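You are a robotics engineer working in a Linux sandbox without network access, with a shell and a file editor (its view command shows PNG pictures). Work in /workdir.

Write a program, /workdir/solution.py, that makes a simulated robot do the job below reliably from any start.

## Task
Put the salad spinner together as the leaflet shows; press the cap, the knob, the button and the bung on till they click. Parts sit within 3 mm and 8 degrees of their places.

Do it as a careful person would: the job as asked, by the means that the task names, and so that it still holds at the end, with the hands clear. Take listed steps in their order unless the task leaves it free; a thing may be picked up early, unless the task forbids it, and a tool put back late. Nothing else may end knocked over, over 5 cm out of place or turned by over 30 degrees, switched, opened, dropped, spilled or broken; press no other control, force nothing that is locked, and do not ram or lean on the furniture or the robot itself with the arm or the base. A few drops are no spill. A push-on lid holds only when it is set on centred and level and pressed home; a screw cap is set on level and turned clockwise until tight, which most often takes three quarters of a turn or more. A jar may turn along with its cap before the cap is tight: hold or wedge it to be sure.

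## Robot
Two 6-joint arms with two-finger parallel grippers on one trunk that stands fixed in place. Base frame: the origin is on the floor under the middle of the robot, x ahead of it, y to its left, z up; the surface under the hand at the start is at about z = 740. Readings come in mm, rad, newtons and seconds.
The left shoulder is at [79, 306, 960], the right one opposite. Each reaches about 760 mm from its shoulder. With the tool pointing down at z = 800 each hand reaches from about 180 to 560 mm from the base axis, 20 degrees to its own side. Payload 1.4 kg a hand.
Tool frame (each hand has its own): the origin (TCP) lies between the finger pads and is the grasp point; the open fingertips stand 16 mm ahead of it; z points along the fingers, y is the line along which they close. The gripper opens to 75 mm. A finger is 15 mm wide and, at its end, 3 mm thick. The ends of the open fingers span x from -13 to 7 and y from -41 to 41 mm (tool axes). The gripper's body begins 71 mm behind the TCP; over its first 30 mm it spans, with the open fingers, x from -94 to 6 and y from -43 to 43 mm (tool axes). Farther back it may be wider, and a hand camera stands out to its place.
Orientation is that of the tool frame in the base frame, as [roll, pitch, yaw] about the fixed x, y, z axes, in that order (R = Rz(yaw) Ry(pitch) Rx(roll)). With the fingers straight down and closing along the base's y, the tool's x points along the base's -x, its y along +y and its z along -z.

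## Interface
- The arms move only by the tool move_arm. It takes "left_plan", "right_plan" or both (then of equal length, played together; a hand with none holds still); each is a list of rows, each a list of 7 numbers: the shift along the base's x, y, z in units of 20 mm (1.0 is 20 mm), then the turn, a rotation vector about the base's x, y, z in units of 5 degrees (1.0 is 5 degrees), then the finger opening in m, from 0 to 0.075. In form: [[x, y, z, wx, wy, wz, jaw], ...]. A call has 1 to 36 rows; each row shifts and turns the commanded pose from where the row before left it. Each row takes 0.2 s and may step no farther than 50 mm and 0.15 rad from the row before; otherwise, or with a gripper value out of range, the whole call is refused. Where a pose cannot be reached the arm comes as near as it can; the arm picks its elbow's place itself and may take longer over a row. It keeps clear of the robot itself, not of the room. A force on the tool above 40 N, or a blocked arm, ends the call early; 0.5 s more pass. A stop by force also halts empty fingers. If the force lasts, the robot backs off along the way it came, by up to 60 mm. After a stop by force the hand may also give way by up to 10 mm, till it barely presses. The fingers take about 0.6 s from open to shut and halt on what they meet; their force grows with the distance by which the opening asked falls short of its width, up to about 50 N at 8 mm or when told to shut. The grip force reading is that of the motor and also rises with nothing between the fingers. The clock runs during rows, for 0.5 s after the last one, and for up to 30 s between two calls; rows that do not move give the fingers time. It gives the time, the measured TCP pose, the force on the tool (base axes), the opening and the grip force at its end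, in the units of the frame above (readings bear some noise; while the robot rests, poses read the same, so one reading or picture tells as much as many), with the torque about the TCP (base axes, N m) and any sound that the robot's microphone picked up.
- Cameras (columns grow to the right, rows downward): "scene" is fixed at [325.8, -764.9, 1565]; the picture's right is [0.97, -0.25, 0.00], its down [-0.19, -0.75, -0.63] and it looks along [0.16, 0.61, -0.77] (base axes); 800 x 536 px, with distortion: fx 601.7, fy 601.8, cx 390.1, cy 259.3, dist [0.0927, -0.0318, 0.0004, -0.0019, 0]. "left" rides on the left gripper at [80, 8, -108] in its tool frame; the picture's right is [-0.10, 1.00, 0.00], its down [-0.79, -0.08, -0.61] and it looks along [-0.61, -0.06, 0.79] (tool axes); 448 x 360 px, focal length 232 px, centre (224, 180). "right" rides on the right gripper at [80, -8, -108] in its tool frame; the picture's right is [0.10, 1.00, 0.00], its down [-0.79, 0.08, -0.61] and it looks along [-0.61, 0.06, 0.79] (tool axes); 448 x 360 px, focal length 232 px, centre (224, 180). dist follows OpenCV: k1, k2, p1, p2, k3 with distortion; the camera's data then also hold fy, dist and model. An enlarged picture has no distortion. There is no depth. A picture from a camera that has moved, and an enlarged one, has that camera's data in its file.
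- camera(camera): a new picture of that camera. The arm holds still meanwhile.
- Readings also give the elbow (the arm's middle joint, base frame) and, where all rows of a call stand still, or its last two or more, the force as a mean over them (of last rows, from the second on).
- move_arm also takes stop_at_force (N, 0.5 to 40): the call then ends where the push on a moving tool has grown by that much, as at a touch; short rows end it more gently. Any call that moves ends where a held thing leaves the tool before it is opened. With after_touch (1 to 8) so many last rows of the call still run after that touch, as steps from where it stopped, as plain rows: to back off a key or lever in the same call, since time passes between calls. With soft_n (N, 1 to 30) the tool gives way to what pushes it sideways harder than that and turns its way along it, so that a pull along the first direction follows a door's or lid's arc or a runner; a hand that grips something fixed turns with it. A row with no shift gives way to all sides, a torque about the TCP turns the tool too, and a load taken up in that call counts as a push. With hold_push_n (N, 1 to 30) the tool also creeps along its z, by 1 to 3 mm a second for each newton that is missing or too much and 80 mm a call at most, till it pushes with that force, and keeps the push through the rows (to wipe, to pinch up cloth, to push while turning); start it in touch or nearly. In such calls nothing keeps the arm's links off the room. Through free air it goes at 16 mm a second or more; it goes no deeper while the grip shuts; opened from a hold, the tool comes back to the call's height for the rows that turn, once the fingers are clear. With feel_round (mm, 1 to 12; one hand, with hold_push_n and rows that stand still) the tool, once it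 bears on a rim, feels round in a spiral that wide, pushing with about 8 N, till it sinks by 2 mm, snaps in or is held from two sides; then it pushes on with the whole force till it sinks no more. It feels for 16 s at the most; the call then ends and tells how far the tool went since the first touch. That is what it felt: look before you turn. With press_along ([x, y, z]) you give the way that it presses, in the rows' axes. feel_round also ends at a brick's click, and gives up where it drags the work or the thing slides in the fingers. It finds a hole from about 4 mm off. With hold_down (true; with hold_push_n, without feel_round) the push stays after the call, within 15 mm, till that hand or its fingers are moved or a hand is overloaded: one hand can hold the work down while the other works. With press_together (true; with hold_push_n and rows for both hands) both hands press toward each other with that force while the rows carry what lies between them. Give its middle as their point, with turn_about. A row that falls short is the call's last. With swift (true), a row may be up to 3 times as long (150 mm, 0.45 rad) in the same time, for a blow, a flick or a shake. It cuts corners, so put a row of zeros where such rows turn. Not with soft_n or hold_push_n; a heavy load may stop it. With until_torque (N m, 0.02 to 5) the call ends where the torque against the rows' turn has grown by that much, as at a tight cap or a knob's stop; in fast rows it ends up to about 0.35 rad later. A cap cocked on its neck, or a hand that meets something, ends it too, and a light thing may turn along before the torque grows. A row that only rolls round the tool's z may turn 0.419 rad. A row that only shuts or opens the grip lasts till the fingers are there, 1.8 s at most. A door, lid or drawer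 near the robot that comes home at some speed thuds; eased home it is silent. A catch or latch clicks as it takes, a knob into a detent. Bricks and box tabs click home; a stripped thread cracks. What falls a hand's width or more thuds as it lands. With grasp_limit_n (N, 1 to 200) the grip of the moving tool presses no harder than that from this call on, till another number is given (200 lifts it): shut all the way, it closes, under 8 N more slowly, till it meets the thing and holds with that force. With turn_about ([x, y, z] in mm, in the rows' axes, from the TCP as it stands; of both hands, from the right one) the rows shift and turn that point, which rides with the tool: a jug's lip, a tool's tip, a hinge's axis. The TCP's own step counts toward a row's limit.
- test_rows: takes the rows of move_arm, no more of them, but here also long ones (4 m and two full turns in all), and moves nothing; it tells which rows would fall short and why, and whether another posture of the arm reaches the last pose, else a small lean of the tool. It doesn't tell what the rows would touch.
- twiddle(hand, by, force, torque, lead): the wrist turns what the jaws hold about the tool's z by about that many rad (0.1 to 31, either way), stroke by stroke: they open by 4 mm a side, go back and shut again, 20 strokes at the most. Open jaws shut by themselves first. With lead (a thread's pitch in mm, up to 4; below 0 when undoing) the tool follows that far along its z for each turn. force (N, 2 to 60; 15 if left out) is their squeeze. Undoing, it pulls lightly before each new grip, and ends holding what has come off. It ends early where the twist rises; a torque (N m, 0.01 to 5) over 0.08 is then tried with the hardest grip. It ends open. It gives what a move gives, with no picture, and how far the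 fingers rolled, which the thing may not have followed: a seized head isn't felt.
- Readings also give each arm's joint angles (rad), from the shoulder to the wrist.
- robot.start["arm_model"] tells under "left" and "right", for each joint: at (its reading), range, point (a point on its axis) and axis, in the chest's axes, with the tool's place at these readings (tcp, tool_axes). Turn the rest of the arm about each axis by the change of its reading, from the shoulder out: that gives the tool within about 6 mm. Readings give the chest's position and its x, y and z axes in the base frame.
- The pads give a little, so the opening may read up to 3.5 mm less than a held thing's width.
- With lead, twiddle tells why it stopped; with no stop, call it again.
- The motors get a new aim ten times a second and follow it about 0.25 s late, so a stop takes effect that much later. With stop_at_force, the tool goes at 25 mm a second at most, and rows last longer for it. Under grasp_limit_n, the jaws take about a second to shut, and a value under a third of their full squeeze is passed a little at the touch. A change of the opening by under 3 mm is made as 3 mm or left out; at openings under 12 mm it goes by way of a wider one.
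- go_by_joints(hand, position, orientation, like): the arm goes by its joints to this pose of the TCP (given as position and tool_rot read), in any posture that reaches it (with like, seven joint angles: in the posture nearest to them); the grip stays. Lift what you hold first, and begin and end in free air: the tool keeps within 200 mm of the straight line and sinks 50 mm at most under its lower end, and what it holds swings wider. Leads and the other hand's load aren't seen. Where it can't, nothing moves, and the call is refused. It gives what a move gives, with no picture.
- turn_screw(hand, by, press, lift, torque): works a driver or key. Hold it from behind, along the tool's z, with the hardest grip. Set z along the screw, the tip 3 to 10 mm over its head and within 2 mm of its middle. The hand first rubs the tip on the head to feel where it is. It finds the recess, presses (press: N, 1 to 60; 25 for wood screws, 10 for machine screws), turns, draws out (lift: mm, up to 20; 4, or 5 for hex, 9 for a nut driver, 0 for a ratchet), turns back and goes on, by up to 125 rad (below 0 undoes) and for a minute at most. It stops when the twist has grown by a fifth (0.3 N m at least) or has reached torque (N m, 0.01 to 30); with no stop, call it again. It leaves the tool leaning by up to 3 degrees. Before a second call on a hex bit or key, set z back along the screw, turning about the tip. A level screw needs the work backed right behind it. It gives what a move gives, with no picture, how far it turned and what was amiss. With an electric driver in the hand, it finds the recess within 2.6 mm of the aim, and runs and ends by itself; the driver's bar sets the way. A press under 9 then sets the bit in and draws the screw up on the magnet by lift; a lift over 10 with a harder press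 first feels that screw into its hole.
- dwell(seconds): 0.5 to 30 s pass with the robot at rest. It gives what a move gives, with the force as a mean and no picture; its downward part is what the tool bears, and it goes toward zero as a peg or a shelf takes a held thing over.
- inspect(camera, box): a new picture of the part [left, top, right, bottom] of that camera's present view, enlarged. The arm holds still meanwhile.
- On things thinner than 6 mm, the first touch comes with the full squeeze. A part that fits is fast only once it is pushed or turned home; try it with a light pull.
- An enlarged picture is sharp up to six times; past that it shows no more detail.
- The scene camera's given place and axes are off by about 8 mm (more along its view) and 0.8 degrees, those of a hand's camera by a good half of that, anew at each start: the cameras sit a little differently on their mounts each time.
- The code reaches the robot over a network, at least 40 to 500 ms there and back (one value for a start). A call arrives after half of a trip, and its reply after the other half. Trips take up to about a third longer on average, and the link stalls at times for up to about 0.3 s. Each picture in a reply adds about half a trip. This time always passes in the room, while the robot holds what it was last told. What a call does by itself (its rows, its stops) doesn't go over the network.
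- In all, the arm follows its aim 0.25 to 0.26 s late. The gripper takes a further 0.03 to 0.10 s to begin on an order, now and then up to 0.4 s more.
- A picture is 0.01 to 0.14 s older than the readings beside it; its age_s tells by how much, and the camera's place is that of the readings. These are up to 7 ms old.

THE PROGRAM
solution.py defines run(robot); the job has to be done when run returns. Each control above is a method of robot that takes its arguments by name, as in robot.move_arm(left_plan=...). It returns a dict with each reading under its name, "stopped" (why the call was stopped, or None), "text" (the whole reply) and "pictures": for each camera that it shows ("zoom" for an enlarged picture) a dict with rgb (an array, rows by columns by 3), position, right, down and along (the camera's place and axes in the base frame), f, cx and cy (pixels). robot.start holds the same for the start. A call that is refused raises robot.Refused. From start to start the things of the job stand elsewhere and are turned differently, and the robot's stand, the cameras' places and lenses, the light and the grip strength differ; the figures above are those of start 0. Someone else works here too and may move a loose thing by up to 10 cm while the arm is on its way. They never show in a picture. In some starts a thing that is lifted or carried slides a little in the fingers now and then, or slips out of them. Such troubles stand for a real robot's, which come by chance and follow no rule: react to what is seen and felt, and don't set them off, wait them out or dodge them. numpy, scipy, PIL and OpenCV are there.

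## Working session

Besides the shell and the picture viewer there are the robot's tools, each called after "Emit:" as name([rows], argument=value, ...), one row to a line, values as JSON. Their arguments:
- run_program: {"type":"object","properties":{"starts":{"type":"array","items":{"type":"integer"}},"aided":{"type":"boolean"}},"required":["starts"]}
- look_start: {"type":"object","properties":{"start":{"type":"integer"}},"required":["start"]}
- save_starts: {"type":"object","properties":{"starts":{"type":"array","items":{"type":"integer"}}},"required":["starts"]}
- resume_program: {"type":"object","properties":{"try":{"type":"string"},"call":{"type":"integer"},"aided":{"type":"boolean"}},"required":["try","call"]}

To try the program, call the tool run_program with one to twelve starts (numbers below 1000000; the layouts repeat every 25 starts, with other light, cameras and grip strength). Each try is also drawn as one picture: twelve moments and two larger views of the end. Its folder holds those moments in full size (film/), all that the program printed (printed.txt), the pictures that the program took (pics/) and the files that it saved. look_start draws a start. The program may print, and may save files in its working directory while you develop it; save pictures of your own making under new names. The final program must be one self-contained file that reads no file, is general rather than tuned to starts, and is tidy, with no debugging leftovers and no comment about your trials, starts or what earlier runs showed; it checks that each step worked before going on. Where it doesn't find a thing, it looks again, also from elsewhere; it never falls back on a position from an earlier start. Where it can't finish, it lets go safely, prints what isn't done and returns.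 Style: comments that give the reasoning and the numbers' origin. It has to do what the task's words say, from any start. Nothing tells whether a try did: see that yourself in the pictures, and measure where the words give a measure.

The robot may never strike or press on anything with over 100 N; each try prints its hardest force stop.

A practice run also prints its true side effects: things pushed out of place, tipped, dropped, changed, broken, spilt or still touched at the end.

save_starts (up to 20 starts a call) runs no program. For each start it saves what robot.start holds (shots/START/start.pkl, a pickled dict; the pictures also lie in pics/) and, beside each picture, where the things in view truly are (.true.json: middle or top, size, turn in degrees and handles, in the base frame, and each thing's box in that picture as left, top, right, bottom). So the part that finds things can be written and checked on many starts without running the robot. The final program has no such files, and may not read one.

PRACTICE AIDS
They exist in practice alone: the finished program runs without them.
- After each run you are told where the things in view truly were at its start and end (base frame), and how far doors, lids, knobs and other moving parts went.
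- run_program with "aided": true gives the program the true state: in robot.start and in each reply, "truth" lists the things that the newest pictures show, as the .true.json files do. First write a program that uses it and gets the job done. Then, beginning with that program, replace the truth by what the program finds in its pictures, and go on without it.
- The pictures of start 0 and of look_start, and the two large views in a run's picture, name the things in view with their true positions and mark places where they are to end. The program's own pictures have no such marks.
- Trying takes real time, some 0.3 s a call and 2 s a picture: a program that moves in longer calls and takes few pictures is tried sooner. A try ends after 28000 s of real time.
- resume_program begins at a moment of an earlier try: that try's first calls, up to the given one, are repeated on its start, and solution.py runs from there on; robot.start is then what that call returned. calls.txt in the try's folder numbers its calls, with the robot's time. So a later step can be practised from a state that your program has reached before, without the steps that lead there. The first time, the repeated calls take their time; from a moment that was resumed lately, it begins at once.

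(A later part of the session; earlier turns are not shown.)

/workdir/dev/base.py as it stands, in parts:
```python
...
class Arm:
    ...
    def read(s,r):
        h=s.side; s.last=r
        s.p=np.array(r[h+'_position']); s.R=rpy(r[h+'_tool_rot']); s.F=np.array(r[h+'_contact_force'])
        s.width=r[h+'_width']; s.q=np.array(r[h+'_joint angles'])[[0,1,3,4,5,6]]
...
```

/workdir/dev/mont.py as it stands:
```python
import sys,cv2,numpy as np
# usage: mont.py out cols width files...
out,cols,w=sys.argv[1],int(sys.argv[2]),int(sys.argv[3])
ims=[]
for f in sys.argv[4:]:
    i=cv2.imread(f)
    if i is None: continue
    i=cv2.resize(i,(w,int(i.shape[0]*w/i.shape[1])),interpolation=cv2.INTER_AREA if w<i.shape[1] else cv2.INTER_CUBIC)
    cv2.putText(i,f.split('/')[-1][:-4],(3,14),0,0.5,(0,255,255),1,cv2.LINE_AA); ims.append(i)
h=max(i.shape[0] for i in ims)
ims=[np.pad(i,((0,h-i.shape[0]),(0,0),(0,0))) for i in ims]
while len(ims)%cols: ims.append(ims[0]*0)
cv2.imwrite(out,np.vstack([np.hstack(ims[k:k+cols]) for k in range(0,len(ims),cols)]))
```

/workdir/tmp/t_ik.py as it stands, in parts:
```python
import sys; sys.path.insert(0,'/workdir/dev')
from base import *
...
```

View /workdir/tmp/m.png

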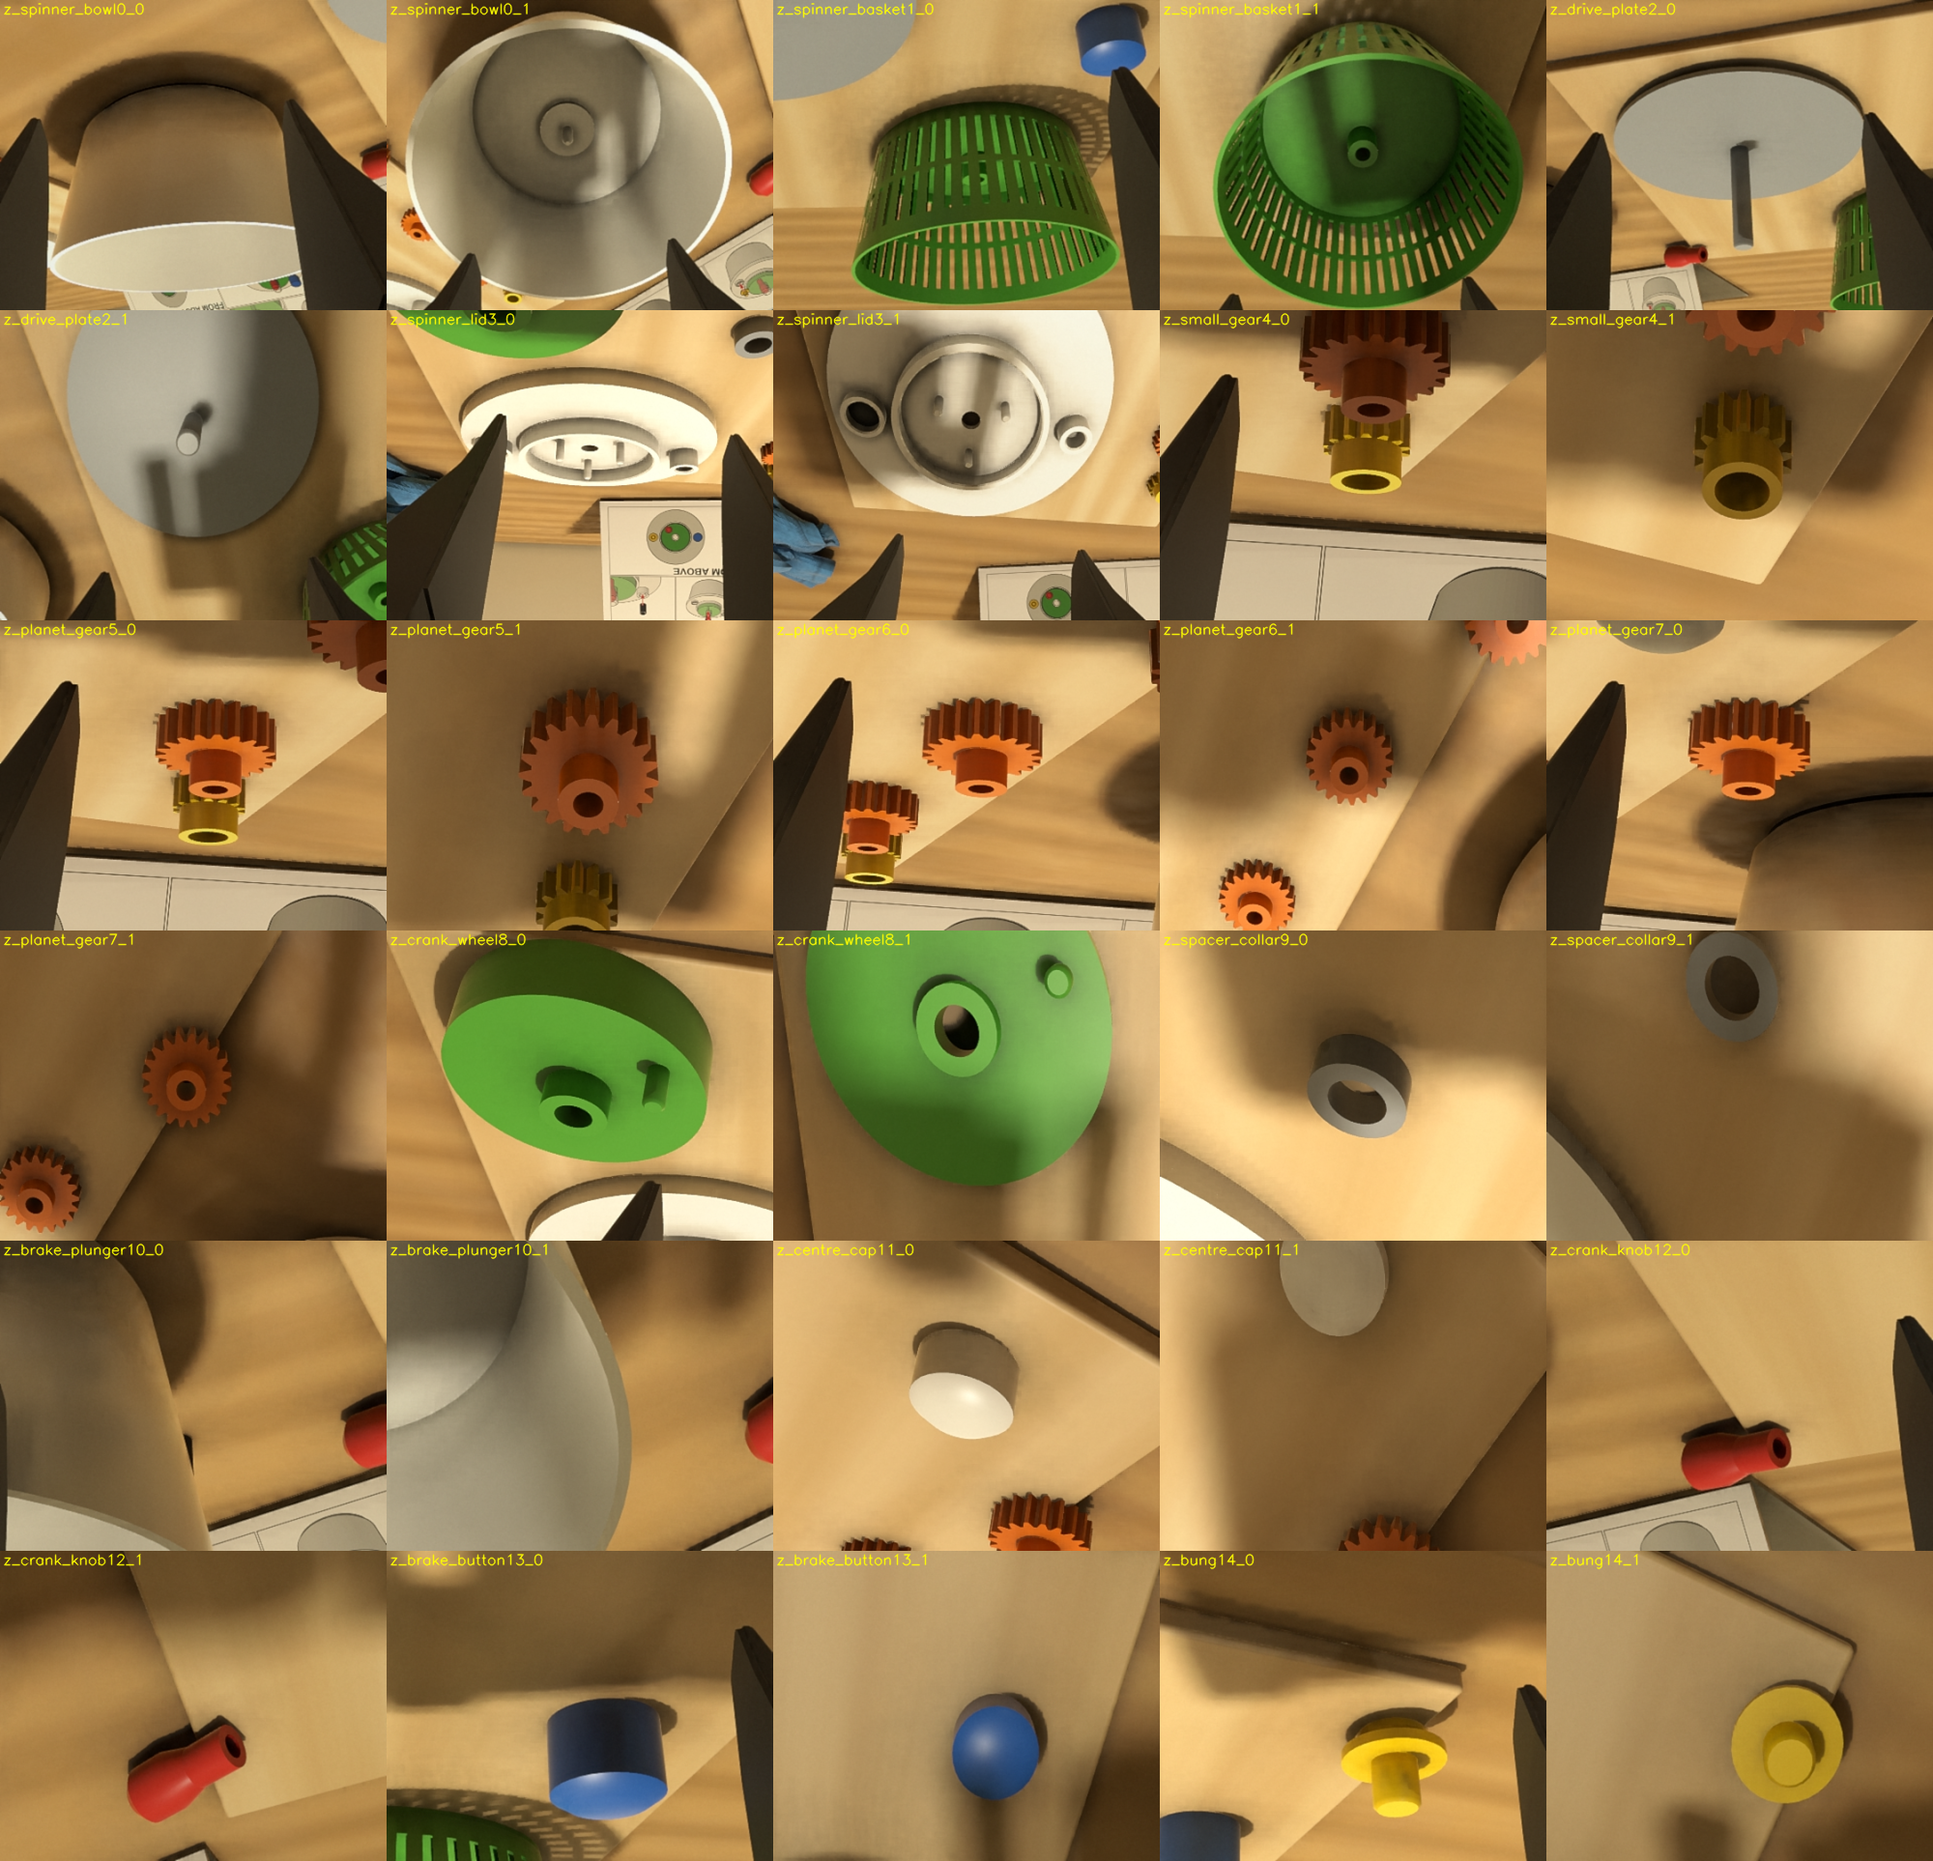

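```bash
cd /workdir && cat > dev/vis.py <<'EOF'
import numpy as np, cv2
from scipy.spatial.transform import Rotation as Rot
def rotv(v): return cv2.Rodrigues(np.asarray(v,float).reshape(3,1))[0]
def logr(R): return Rot.from_matrix(R).as_rotvec()
def unit(v): v=np.asarray(v,float); return v/np.linalg.norm(v)
def pose(p=(0,0,0),R=None):
    T=np.eye(4); T[:3,3]=p
    if R is not None: T[:3,:3]=R
    return T
def inv(T): return pose(-T[:3,:3].T@T[:3,3],T[:3,:3].T)
def put(T,P): return np.asarray(P,float)@T[:3,:3].T+T[:3,3]

class Shape:
    """solids: (x, y, profile); profile runs from the bottom, up the outside, over the top."""
    def __init__(s,*solids):
        seg=[];cir=[]
        for x,y,prof in solids:
            p=np.array(prof,float); d=np.diff(p,axis=0); L=np.hypot(*d.T); n=np.c_[d[:,1],-d[:,0]]/L[:,None]
            seg+=[(x,y,*p[i],*p[i+1],*n[i]) for i in range(len(d))]
            closed=np.allclose(p[0],p[-1])
            for i in range(len(p)-closed):
                if p[i,0]<=0: continue
                a,b=(n[i-1] if i or closed else n[0]),n[min(i,len(n)-1)]
                if i in(0,len(p)-1) and not closed: cir.append((x,y,*p[i],*a,*a,0)); continue
                turn=np.arctan2(a[0]*b[1]-a[1]*b[0],a@b)
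                if abs(turn)>0.35: cir.append((x,y,*p[i],*a,*b,turn))
        s.seg=np.array(seg); s.cir=np.array(cir)
        s.radius=np.max(np.hypot(s.seg[:,0],s.seg[:,1])+np.maximum(s.seg[:,2],s.seg[:,4]))
        s.height=s.seg[:,[3,5]].max()
    def blocks(s,P,c):
        """whether the lines from the points P to the eye c cut the shape (all in its frame)"""
        g=s.seg; D=c-P; D/=np.linalg.norm(D,axis=1)[:,None]
        x=P[:,0,None]-g[:,0]; y=P[:,1,None]-g[:,1]; z=P[:,2,None]-g[:,3]
        dx,dy,dz=D[:,0,None],D[:,1,None],D[:,2,None]; H=g[:,5]-g[:,3]; flat=np.abs(H)<1e-6
        with np.errstate(all='ignore'):
            k=(g[:,4]-g[:,2])/np.where(flat,1,H); r=g[:,2]+k*z
            A=dx*dx+dy*dy-(k*dz)**2; B=x*dx+y*dy-r*k*dz; C=x*x+y*y-r*r
            q=np.sqrt(B*B-A*C); hit=np.zeros(x.shape,bool)
            for t in((-B-q)/A,(-B+q)/A):
                f=(z+t*dz)/H; hit|=(t>0)&(f>=0)&(f<=1)&~flat
            t=-z/dz; rr=np.hypot(x+t*dx,y+t*dy)
            hit|=flat&(t>0)&((rr-g[:,2])*(rr-g[:,4])<=0)
        return hit.any(1)
    def edges(s,c,step,ids=False):
        """points, tangents, outward normals of the creases and outlines seen from c"""
        g=s.cir; n=np.clip(2*np.pi*g[:,2]/step,10,160).astype(int); i=np.repeat(np.arange(len(g)),n)
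        a=np.concatenate([np.arange(k)*2*np.pi/k for k in n]); g=g[i]
        e=np.c_[np.cos(a),np.sin(a),0*a]; Z=np.array([0,0,1.])
        P=e*g[:,2:3]+g[:,[0,1,3]]; T=np.c_[-e[:,1],e[:,0],0*a]
        Na=e*g[:,4:5]+Z*g[:,5:6]; Nb=e*g[:,6:7]+Z*g[:,7:8]
        V=c-P; V/=np.linalg.norm(V,axis=1)[:,None]; fa=(Na*V).sum(1); fb=(Nb*V).sum(1)
        ok=np.where(g[:,8]>0,(fa>0)|(fb>0),(fa>0)&(fb>0))
        N=Na+Nb; rim=(fa>0)!=(fb>0); I=np.c_[0*a,i,a,0*a]
        out=[(P[ok],T[ok],N[ok],rim[ok],I[ok])]
        for j,(x,y,r0,z0,r1,z1,nr,nz) in enumerate(s.seg):
            rho=np.hypot(c[0]-x,c[1]-y)
            if nr<0.05: continue
            k=(r0-nz*(c[2]-z0)/nr)/max(rho,1e-6)
            if abs(k)>=1: continue
            m=int(np.clip(np.hypot(r1-r0,z1-z0)/step,1,40)); f=((np.arange(m)+.5)/m)[:,None]
            for a in np.arctan2(c[1]-y,c[0]-x)+np.arccos(k)*np.array([-1,1]):
                e=np.array([np.cos(a),np.sin(a),0]); d=e*(r1-r0)+Z*(z1-z0); o=np.ones((m,1))
                out.append((e*r0+[x,y,z0]+f*d,o*unit(d),o*(e*nr+Z*nz),np.ones(m,bool),np.c_[o,o*j,o*a,f]))
        P,T,N,rim,I=(np.concatenate(k) for k in zip(*out))
        ok=~s.blocks(P+0.15*N,c)
        return (P[ok],T[ok],N[ok],rim[ok])+((I[ok],) if ids else ())
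    def at(s,I):
        k=I[:,1].astype(int); c=I[:,0]==0; g=s.cir[np.where(c,k,0)]; h=s.seg[np.where(c,0,k)]; f=I[:,3]
        x=np.where(c,g[:,0],h[:,0]); y=np.where(c,g[:,1],h[:,1])
        r=np.where(c,g[:,2],h[:,2]+f*(h[:,4]-h[:,2])); z=np.where(c,g[:,3],h[:,3]+f*(h[:,5]-h[:,3]))
        return np.c_[x+r*np.cos(I[:,2]),y+r*np.sin(I[:,2]),z]

class View:
    def __init__(s,pic):
        s.rgb=pic['rgb']; s.f=pic['f']; s.c=np.array([pic['cx'],pic['cy']]); s.h,s.w=s.rgb.shape[:2]
        s.T=pose(pic['position'],Rot.from_matrix(np.c_[pic['right'],pic['down'],pic['along']]).as_matrix())
        if 'dist' in pic:
            K=np.array([[s.f,0,s.c[0]],[0,pic['fy'],s.c[1]],[0,0,1]]); K2=K.copy(); K2[1,1]=s.f
            s.rgb=cv2.undistort(s.rgb,K,np.array(pic['dist'],float),None,K2)
        L=np.log(s.rgb.astype(np.float32)+25)
        s.img=np.dstack([L.mean(2),1.5*(L[...,0]-L[...,1]),L[...,1]-L[...,2]]); s.blur={}
    def px(s,Pc): return Pc[...,:2]/Pc[...,2:]*s.f+s.c-PIX0
    def smooth(s,sig):
        if sig not in s.blur: s.blur[sig]=cv2.GaussianBlur(s.img,(0,0),sig)
        return s.blur[sig]
    def profiles(s,u,n,reach,sig):
        """edge strength along the normals n through the pixels u, in half-pixel steps"""
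        k=np.arange(-reach-1,reach+1.01,0.5); t=np.c_[-n[:,1],n[:,0]]; acc=0
        for o in(-1.5*sig,0,1.5*sig):
            q=((u+o*t)[:,None]+k[None,:,None]*n[:,None]).astype(np.float32)
            acc=acc+cv2.remap(s.smooth(sig),q[...,0],q[...,1],cv2.INTER_CUBIC,borderMode=cv2.BORDER_REPLICATE)
        return k[1:-1],np.linalg.norm(acc[:,2:]-acc[:,:-2],axis=2)/3*sig
PIX0=0.5
def project(v,M,P,T):
    """pixels, unit normals in the picture, camera-frame points; M: object in the camera"""
    Pc=put(M,P); u=v.px(Pc); t=v.px(Pc+0.05*T@M[:3,:3].T)-u
    t/=np.linalg.norm(t,axis=1)[:,None]+1e-12
    return u,np.c_[t[:,1],-t[:,0]],Pc
def inside(v,u,Pc,m=3): return (Pc[:,2]>20)&(u[:,0]>m)&(u[:,0]<v.w-1-m)&(u[:,1]>m)&(u[:,1]<v.h-1-m)
def find_edges(v,u,n,reach,sig):
    k,G=v.profiles(u,n,reach,sig)
    a,b,c=G[:,:-2],G[:,1:-1],G[:,2:]
    peak=(b>=a)&(b>c); w=b*b/(b*b+0.02**2)
    score=np.where(peak,np.sqrt(b)*w*np.exp(-0.5*(k[1:-1]/(0.6*reach))**2),0)
    j=score.argmax(1); i=np.arange(len(u)); a,b,c=a[i,j],b[i,j],c[i,j]
    d=k[1:-1][j]+0.25*(a-c)/np.minimum(a-2*b+c,-1e-9)
    good=score[i,j]>0
    return np.where(good,d,0),w[i,j]*good
def draw(v,items,scale=2,img=None):
    im=cv2.resize(v.rgb,None,fx=scale,fy=scale,interpolation=cv2.INTER_CUBIC)[...,::-1].copy() if img is None else img
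    for sh,M in items:
        c=inv(M)[:3,3]; P,T,N,rim=sh.edges(c,max(0.3,4*np.linalg.norm(M[:3,3])/v.f))
        u,n,Pc=project(v,M,P,T); ok=inside(v,u,Pc,0)
        for p in (u[ok]+.5)*scale-.5: cv2.circle(im,(int(p[0]*16),int(p[1]*16)),14,(255,0,255),-1,cv2.LINE_AA,4)
    return im
def shift_search(v,u,n,reach,sig):
    """the shift (px) that lays the points u with normals n best on edges"""
    I=v.smooth(sig); gx=cv2.Sobel(I,-1,1,0,scale=sig/8); gy=cv2.Sobel(I,-1,0,1,scale=sig/8)
    xx,xy,yy=(gx*gx).sum(2),(gx*gy).sum(2),(gy*gy).sum(2); m=xx+yy+0.02**2
    A=np.pad((xx-yy)/m,reach); B=np.pad(2*xy/m,reach); S=np.zeros((2*reach+1,)*2,np.float32)
    for (x,y),(a,b) in zip(np.round(u).astype(int),n):
        S+=(a*a-b*b)*A[y:y+2*reach+1,x:x+2*reach+1]+2*a*b*B[y:y+2*reach+1,x:x+2*reach+1]
    j=np.unravel_index(S.argmax(),S.shape)
    return np.array([j[1],j[0]])-reach,S.max()/max(len(u),1)
EOF
cat > dev/shapes0.py <<'EOF'
import numpy as np
from vis import Shape
PAR={
'spinner bowl':dict(rb=72,R=90,H=100,ri=87,rf=69.5,zf=4,rboss=18,zboss=6,rp=3.5,zp=22),
'spinner basket':dict(rb=62,R=78,H=78,ri=75,rf=59.5,zf=3,rh=8,zh=20,hole=4.3),
'drive plate':dict(R=79,z0=5,z1=8,rs=5,H=74),
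'spinner lid':dict(R=95,z1=11,ro=53,ri=49,zr=21,hole=6,pr=24.5,rp=2.5,zp=25,bx=-72,bo=11,bi=6.5,zb=25,gx=72,go=14.5,gi=11,zg=17),
'small gear':dict(R=10,z1=10,rh=8,H=19,hole=5.5),
'planet gear':dict(R=14.5,z1=10,rh=6,H=19,hole=3),
'crank wheel':dict(R=47,z1=24,rh=11,zh=34,hole=6,px=32,rp=4,H=41),
'spacer collar':dict(R=11,H=9,hole=6.3),
'brake plunger':dict(R=6,H=23),
'centre cap':dict(R=12,z1=11.5,r2=7,z2=14.2,H=15),
'crank knob':dict(rs=8,z1=17,R=11.5,z2=29,z3=42,r4=7,z4=47.5,H=49,hole=4.5),
'brake button':dict(R=15,z1=20,r2=9,z2=22.2,H=23),
'bung':dict(r0=9,r1=11,z0=7,R=14.5,z1=10,rs=6,z2=22,H=23),
}
def make(name,**k):
    p=type('P',(),dict(PAR[name],**k))
    one=lambda *pr:Shape((0,0,pr))
    if name=='spinner bowl': return one((0,0),(p.rb,0),(p.R,p.H),(p.ri,p.H),(p.rf,p.zf),(p.rboss,p.zf),(p.rboss,p.zboss),(p.rp,p.zboss),(p.rp,p.zp),(0,p.zp))
    if name=='spinner basket': return one((p.hole,0),(p.rb,0),(p.R,p.H),(p.ri,p.H),(p.rf,p.zf),(p.rh,p.zf),(p.rh,p.zh),(p.hole,p.zh),(p.hole,0))
    if name=='drive plate': return one((0,0),(72,0),(72,p.z0),(p.R,p.z0),(p.R,p.z1),(p.rs,p.z1),(p.rs,p.H-1),(p.rs-1,p.H),(0,p.H))
    if name=='spinner lid':
        pins=[(p.pr*np.cos(a),p.pr*np.sin(a),[(p.rp,p.z1),(p.rp,p.zp-.7),(p.rp-.7,p.zp),(0,p.zp)]) for a in np.radians([90,210,330])]
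        return Shape((0,0,[(p.hole,p.z1-3),(p.R-3,p.z1-3),(p.R-3,0),(p.R,0),(p.R,p.z1),(p.ro,p.z1),(p.ro,p.zr),(p.ri,p.zr),(p.ri,p.z1),(p.hole,p.z1),(p.hole,p.z1-3)]),*pins,
          (p.bx,0,[(p.bo,p.z1),(p.bo,p.zb),(p.bi,p.zb),(p.bi,p.z1)]),(p.gx,0,[(p.go,p.z1),(p.go,p.zg),(p.gi,p.zg),(p.gi,p.z1)]))
    if name in('small gear','planet gear'): return one((p.hole,0),(p.R,0),(p.R,p.z1),(p.rh,p.z1),(p.rh,p.H),(p.hole,p.H),(p.hole,0))
    if name=='crank wheel': return Shape((0,0,[(p.hole,0),(p.R,0),(p.R,p.z1),(p.rh,p.z1),(p.rh,p.zh),(p.hole,p.zh),(p.hole,0)]),(p.px,0,[(p.rp,p.z1),(p.rp,p.H-1),(p.rp-1,p.H),(0,p.H)]))
    if name=='spacer collar': return one((p.hole,0),(p.R,0),(p.R,p.H),(p.hole,p.H),(p.hole,0))
    if name=='brake plunger': return one((0,0),(p.R,0),(p.R,p.H),(0,p.H))
    if name in('centre cap','brake button'): return one((0,0),(p.R,0),(p.R,p.z1),(p.r2,p.z2),(p.r2/2,p.H-(p.H-p.z2)/4),(0,p.H))
    if name=='crank knob': return one((0,17),(p.hole,17),(p.hole,0),(p.rs,0),(p.rs,p.z1),(p.R,p.z2),(p.R,p.z3),(p.r4,p.z4),(0,p.H))
    if name=='bung': return one((0,0),(p.r0,0),(p.r1,p.z0),(p.R,p.z0),(p.R,p.z1),(p.rs,p.z1),(p.rs,p.z2),(p.rs-1,p.H),(0,p.H))
EOF
cat > dev/camfit.py <<'EOF'
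import sys,glob,pickle; sys.path.insert(0,'/workdir/dev')
from vis import *
import shapes0
SHP={k:shapes0.make(k) for k in shapes0.PAR}
def truth_pose(t):
    c=np.array(t['centre']); h=t['size'][2]
    return pose([c[0],c[1],t['foot_top_z'][0]],rotv([0,0,np.radians(t['yaw'])]))
def scene_of(truth): return [(t['name'],SHP[t['name']],truth_pose(t)) for t in truth if t['name'] in SHP and not t['tilt']]
def gather(v,Tc,scene,px=4):
    out=[]
    for i,(nm,sh,T) in enumerate(scene):
        M=inv(Tc)@T
        if M[2,3]<30: continue
        P,Tn,N,rim=sh.edges(inv(M)[:3,3],px*np.linalg.norm(M[:3,3])/v.f)
        W=put(T,P); ok=np.ones(len(P),bool)
        for j,(n2,s2,T2) in enumerate(scene):
            if j!=i and s2.radius>40: ok&=~s2.blocks(put(inv(T2),W),put(inv(T2),Tc[:3,3]))
        out.append((W[ok],Tn[ok]@T[:3,:3].T))
    W,Tn=(np.concatenate(k) for k in zip(*out))
    u,n,Pc=project(v,inv(Tc),W,Tn); ok=inside(v,u,Pc)
    dark=v.rgb[np.clip(u[:,1],0,v.h-1).astype(int),np.clip(u[:,0],0,v.w-1).astype(int)].max(1)<45
    ok&=~dark
    return u[ok],n[ok],Pc[ok]
def fitcam(v,Tc,scene,reach=30):
    Tc=Tc.copy()
    u,n,Pc=gather(v,Tc,scene); 
    best=None
    for roll in(-4,-2,0,2,4):
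        T1=Tc@pose(R=rotv([0,0,np.radians(roll)])); u,n,Pc=gather(v,T1,scene)
        near=np.linalg.norm(u-v.c,axis=1)<170
        d,sc=shift_search(v,u[near],n[near],reach,2.)
        if best is None or sc>best[0]: best=(sc,T1@pose(R=rotv([d[1]/v.f*.9,-d[0]/v.f*.9,0])))
    Tc=best[1]
    for r,sig in[(8,1.5)]*3+[(5,1.)]*3+[(3,.7)]*3+[(2,.7)]*2:
        u,n,Pc=gather(v,Tc,scene); d,w=find_edges(v,u,n,r,sig)
        g=np.c_[n,-(n*Pc[:,:2]).sum(1)/Pc[:,2]]*v.f/Pc[:,2:]; J=np.c_[g,np.cross(Pc,g)]; x=np.zeros(6)
        for k in range(4):
            e=d-J@x; ww=w/(1+(e/(r/5))**2); H=J.T@(J*ww[:,None])+np.diag([1e-2]*3+[100]*3); x=np.linalg.solve(H,J.T@(ww*d))
        Tc=Tc@inv(pose(x[:3],rotv(x[3:])))
    return Tc,np.mean((np.abs(e)<0.7)&(w>.4)),len(u)
if __name__=='__main__':
    import os
    np.set_printoptions(precision=1,suppress=True,linewidth=170)
    run=sys.argv[1]; res={}
    for f in sorted(glob.glob(run+'/w_*.pkl'),key=os.path.getmtime):
        d=pickle.load(open(f,'rb')); v=View(d); sc=scene_of(d['truth'])
        Tc,q,n=fitcam(v,v.T,sc); res[f]=Tc
        Tt=pose(d['p'],d['R']); E=Tc@inv(v.T)@Tt
        print(os.path.basename(f)[2:-4].ljust(20),'%.2f'%q,n,'dtcp',E[:3,3]-d['p'],'dRtool',np.degrees(logr(d['R'].T@E[:3,:3])),'q',np.degrees(d['q']))
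        cv2.imwrite(f[:-4]+'_fit.png',draw(v,[(s,inv(Tc)@T) for _,s,T in sc]))
    pickle.dump(res,open(run+'/cams.pkl','wb'))
EOF
time python3 dev/camfit.py runs/006_start1; cd runs/006_start1; python3 ../../dev/mont.py /workdir/tmp/m.png 2 896 w_spinner_bowl0_1_fit.png w_spinner_lid3_1_fit.png w_planet_gear6_1_fit.png w_drive_plate2_0_fit.png
```

```text
spinner_bowl0_0      0.43 734 dtcp [  0.8  10.  -10.7] dRtool [-0.5  4.6  0.6] q [ 31.4   4.  131.4  14.8  90.2   0.7]
spinner_bowl0_1      0.57 883 dtcp [ 0.2  9.7 -9.2] dRtool [-0.4  4.5  0.3] q [30.8 49.7 43.5 71.  90.   0.5]
spinner_basket1_0    0.62 506 dtcp [ -1.2  -3.5 -10.1] dRtool [0.  3.8 0.1] q [ -6.2 -26.2 142.6  34.2  90.9   1.8]
spinner_basket1_1    0.55 293 dtcp [-1.3 -3.9 -6.9] dRtool [0.2 4.5 3.4] q [-8.1 42.8 57.4 59.2 90.5  1. ]
drive_plate2_0       0.58 606 dtcp [  0.2   1.8 -10.6] dRtool [0.3 3.8 0.3] q [  5.3 -25.  153.2  23.1  89.5   0. ]
drive_plate2_1       0.61 530 dtcp [-0.2  1.1 -1.8] dRtool [-0.4  3.8 -0.2] q [ 6.  43.6 60.7 76.1 90.1  0.3]
spinner_lid3_0       0.69 931 dtcp [-4.1 -4.8  5. ] dRtool [-1.  -2.6  2.2] q [  3.3   6.3 135.7   8.4  91.    1.6]
spinner_lid3_1       0.65 601 dtcp [-5.3 -5.5  2.8] dRtool [-1.1 -2.7  2.3] q [ 3.  47.1 55.1 62.3 90.6  1.4]
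small_gear4_0        0.53 476 dtcp [-3.  -4.1  4.8] dRtool [-1.  -2.4  2.2] q [19.4 47.5 85.3 17.7 90.3  1.2]
small_gear4_1        0.69 271 dtcp [-5.3 -3.2  4.8] dRtool [-0.1 -2.5  2.4] q [19.1 54.8 56.6 39.  90.3  1.1]
planet_gear5_0       0.58 679 dtcp [-2.5 -5.5  5.2] dRtool [-0.8 -2.3  2.5] q [ 19.7  38.8 101.5  10.1  90.3   1.2]
planet_gear5_1       0.59 412 dtcp [-3.7 -5.1  3.6] dRtool [-0.6 -2.1  2.3] q [19.2 58.5 47.1 54.5 90.2  0.9]
planet_gear6_0       0.68 780 dtcp [-3.8 -4.3  5.4] dRtool [-1.  -2.3  2.1] q [ 23.8  27.5 121.1   2.   90.3   0.9]
planet_gear6_1       0.66 946 dtcp [-4.2 -2.9  2.8] dRtool [-1.  -2.4  2.1] q [23.5 39.2 54.5 76.1 90.2  0.8]
planet_gear7_0       0.59 584 dtcp [-3.6 -3.   5.2] dRtool [-0.9 -2.2  2.1] q [ 31.1  20.  133.6  -2.7  90.4   0.8]
planet_gear7_1       0.66 953 dtcp [-3.1 -2.8  1.7] dRtool [-0.9 -2.4  2.1] q [30.8 44.5 45.5 85.1 90.4  0.8]
crank_wheel8_0       0.67 846 dtcp [-5.4 -0.9  4.2] dRtool [-1.5 -2.2  2.5] q [ 18.5 -25.  143.   38.9  96.6  11.3]
crank_wheel8_1       0.68 865 dtcp [-2.8 -4.1  1. ] dRtool [-0.7 -2.6  2.1] q [ 5.  37.8 57.1 87.3 88.   0.8]
spacer_collar9_0     0.64 983 dtcp [-3.7 -4.5  5.4] dRtool [-1.  -2.3  2.4] q [ 24.1  15.2 123.2  15.2  92.    0.1]
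spacer_collar9_1     0.60 931 dtcp [-3.2 -4.6  0.1] dRtool [-0.6 -2.3  2.2] q [20.5 50.3 52.  75.6 88.7 -2. ]
brake_plunger10_0    0.56 452 dtcp [ -0.7   9.1 -10.4] dRtool [-0.7  4.5  0.2] q [ 20.7  25.7 105.5  22.3  89.9  -0.4]
brake_plunger10_1    0.57 539 dtcp [  1.3   8.3 -13.3] dRtool [-0.2  4.5  0.2] q [23.3 32.6 75.4 41.2 90.   0.7]
centre_cap11_0       0.62 836 dtcp [-4.6 -2.2  6.1] dRtool [-0.8 -2.1  2.4] q [ 37.7   3.8 142.    2.3  93.6   0.1]
centre_cap11_1       0.52 776 dtcp [-2.9 -2.2  1.3] dRtool [-0.7 -2.4  2. ] q [33.  40.9 69.6 66.7 89.  -2. ]
crank_knob12_0       0.62 451 dtcp [  0.1   5.5 -10.8] dRtool [-0.3  4.   0.4] q [ 14.8  20.5 117.5  12.   89.9   1.1]
crank_knob12_1       0.57 330 dtcp [  0.3   4.1 -11.4] dRtool [-0.8  4.8  0.3] q [14.8 28.7 80.1 40.3 89.9  1. ]
brake_button13_0     0.68 367 dtcp [-0.4 -5.7 -9.3] dRtool [ 0.3  3.8 -0.2] q [-16.4  17.1 136.7  -3.9  90.3   1.7]
brake_button13_1     0.65 345 dtcp [ 2.4 -4.7 -3.3] dRtool [0.8 3.9 0.3] q [-17.3  42.   48.9  83.6  90.    1.4]
bung14_0             0.72 272 dtcp [  0.7 -10.4 -10.6] dRtool [ 0.2  3.7 -0.5] q [-25.7  -0.7 153.3  -3.6  90.4   1.5]
bung14_1             0.62 324 dtcp [  1.1 -10.4  -1.2] dRtool [ 0.6  3.9 -0. ] q [-26.5  33.3  87.2  57.7  90.1   1.7]
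real	0m14.369s
user	0m14.204s
sys	0m0.179s
```

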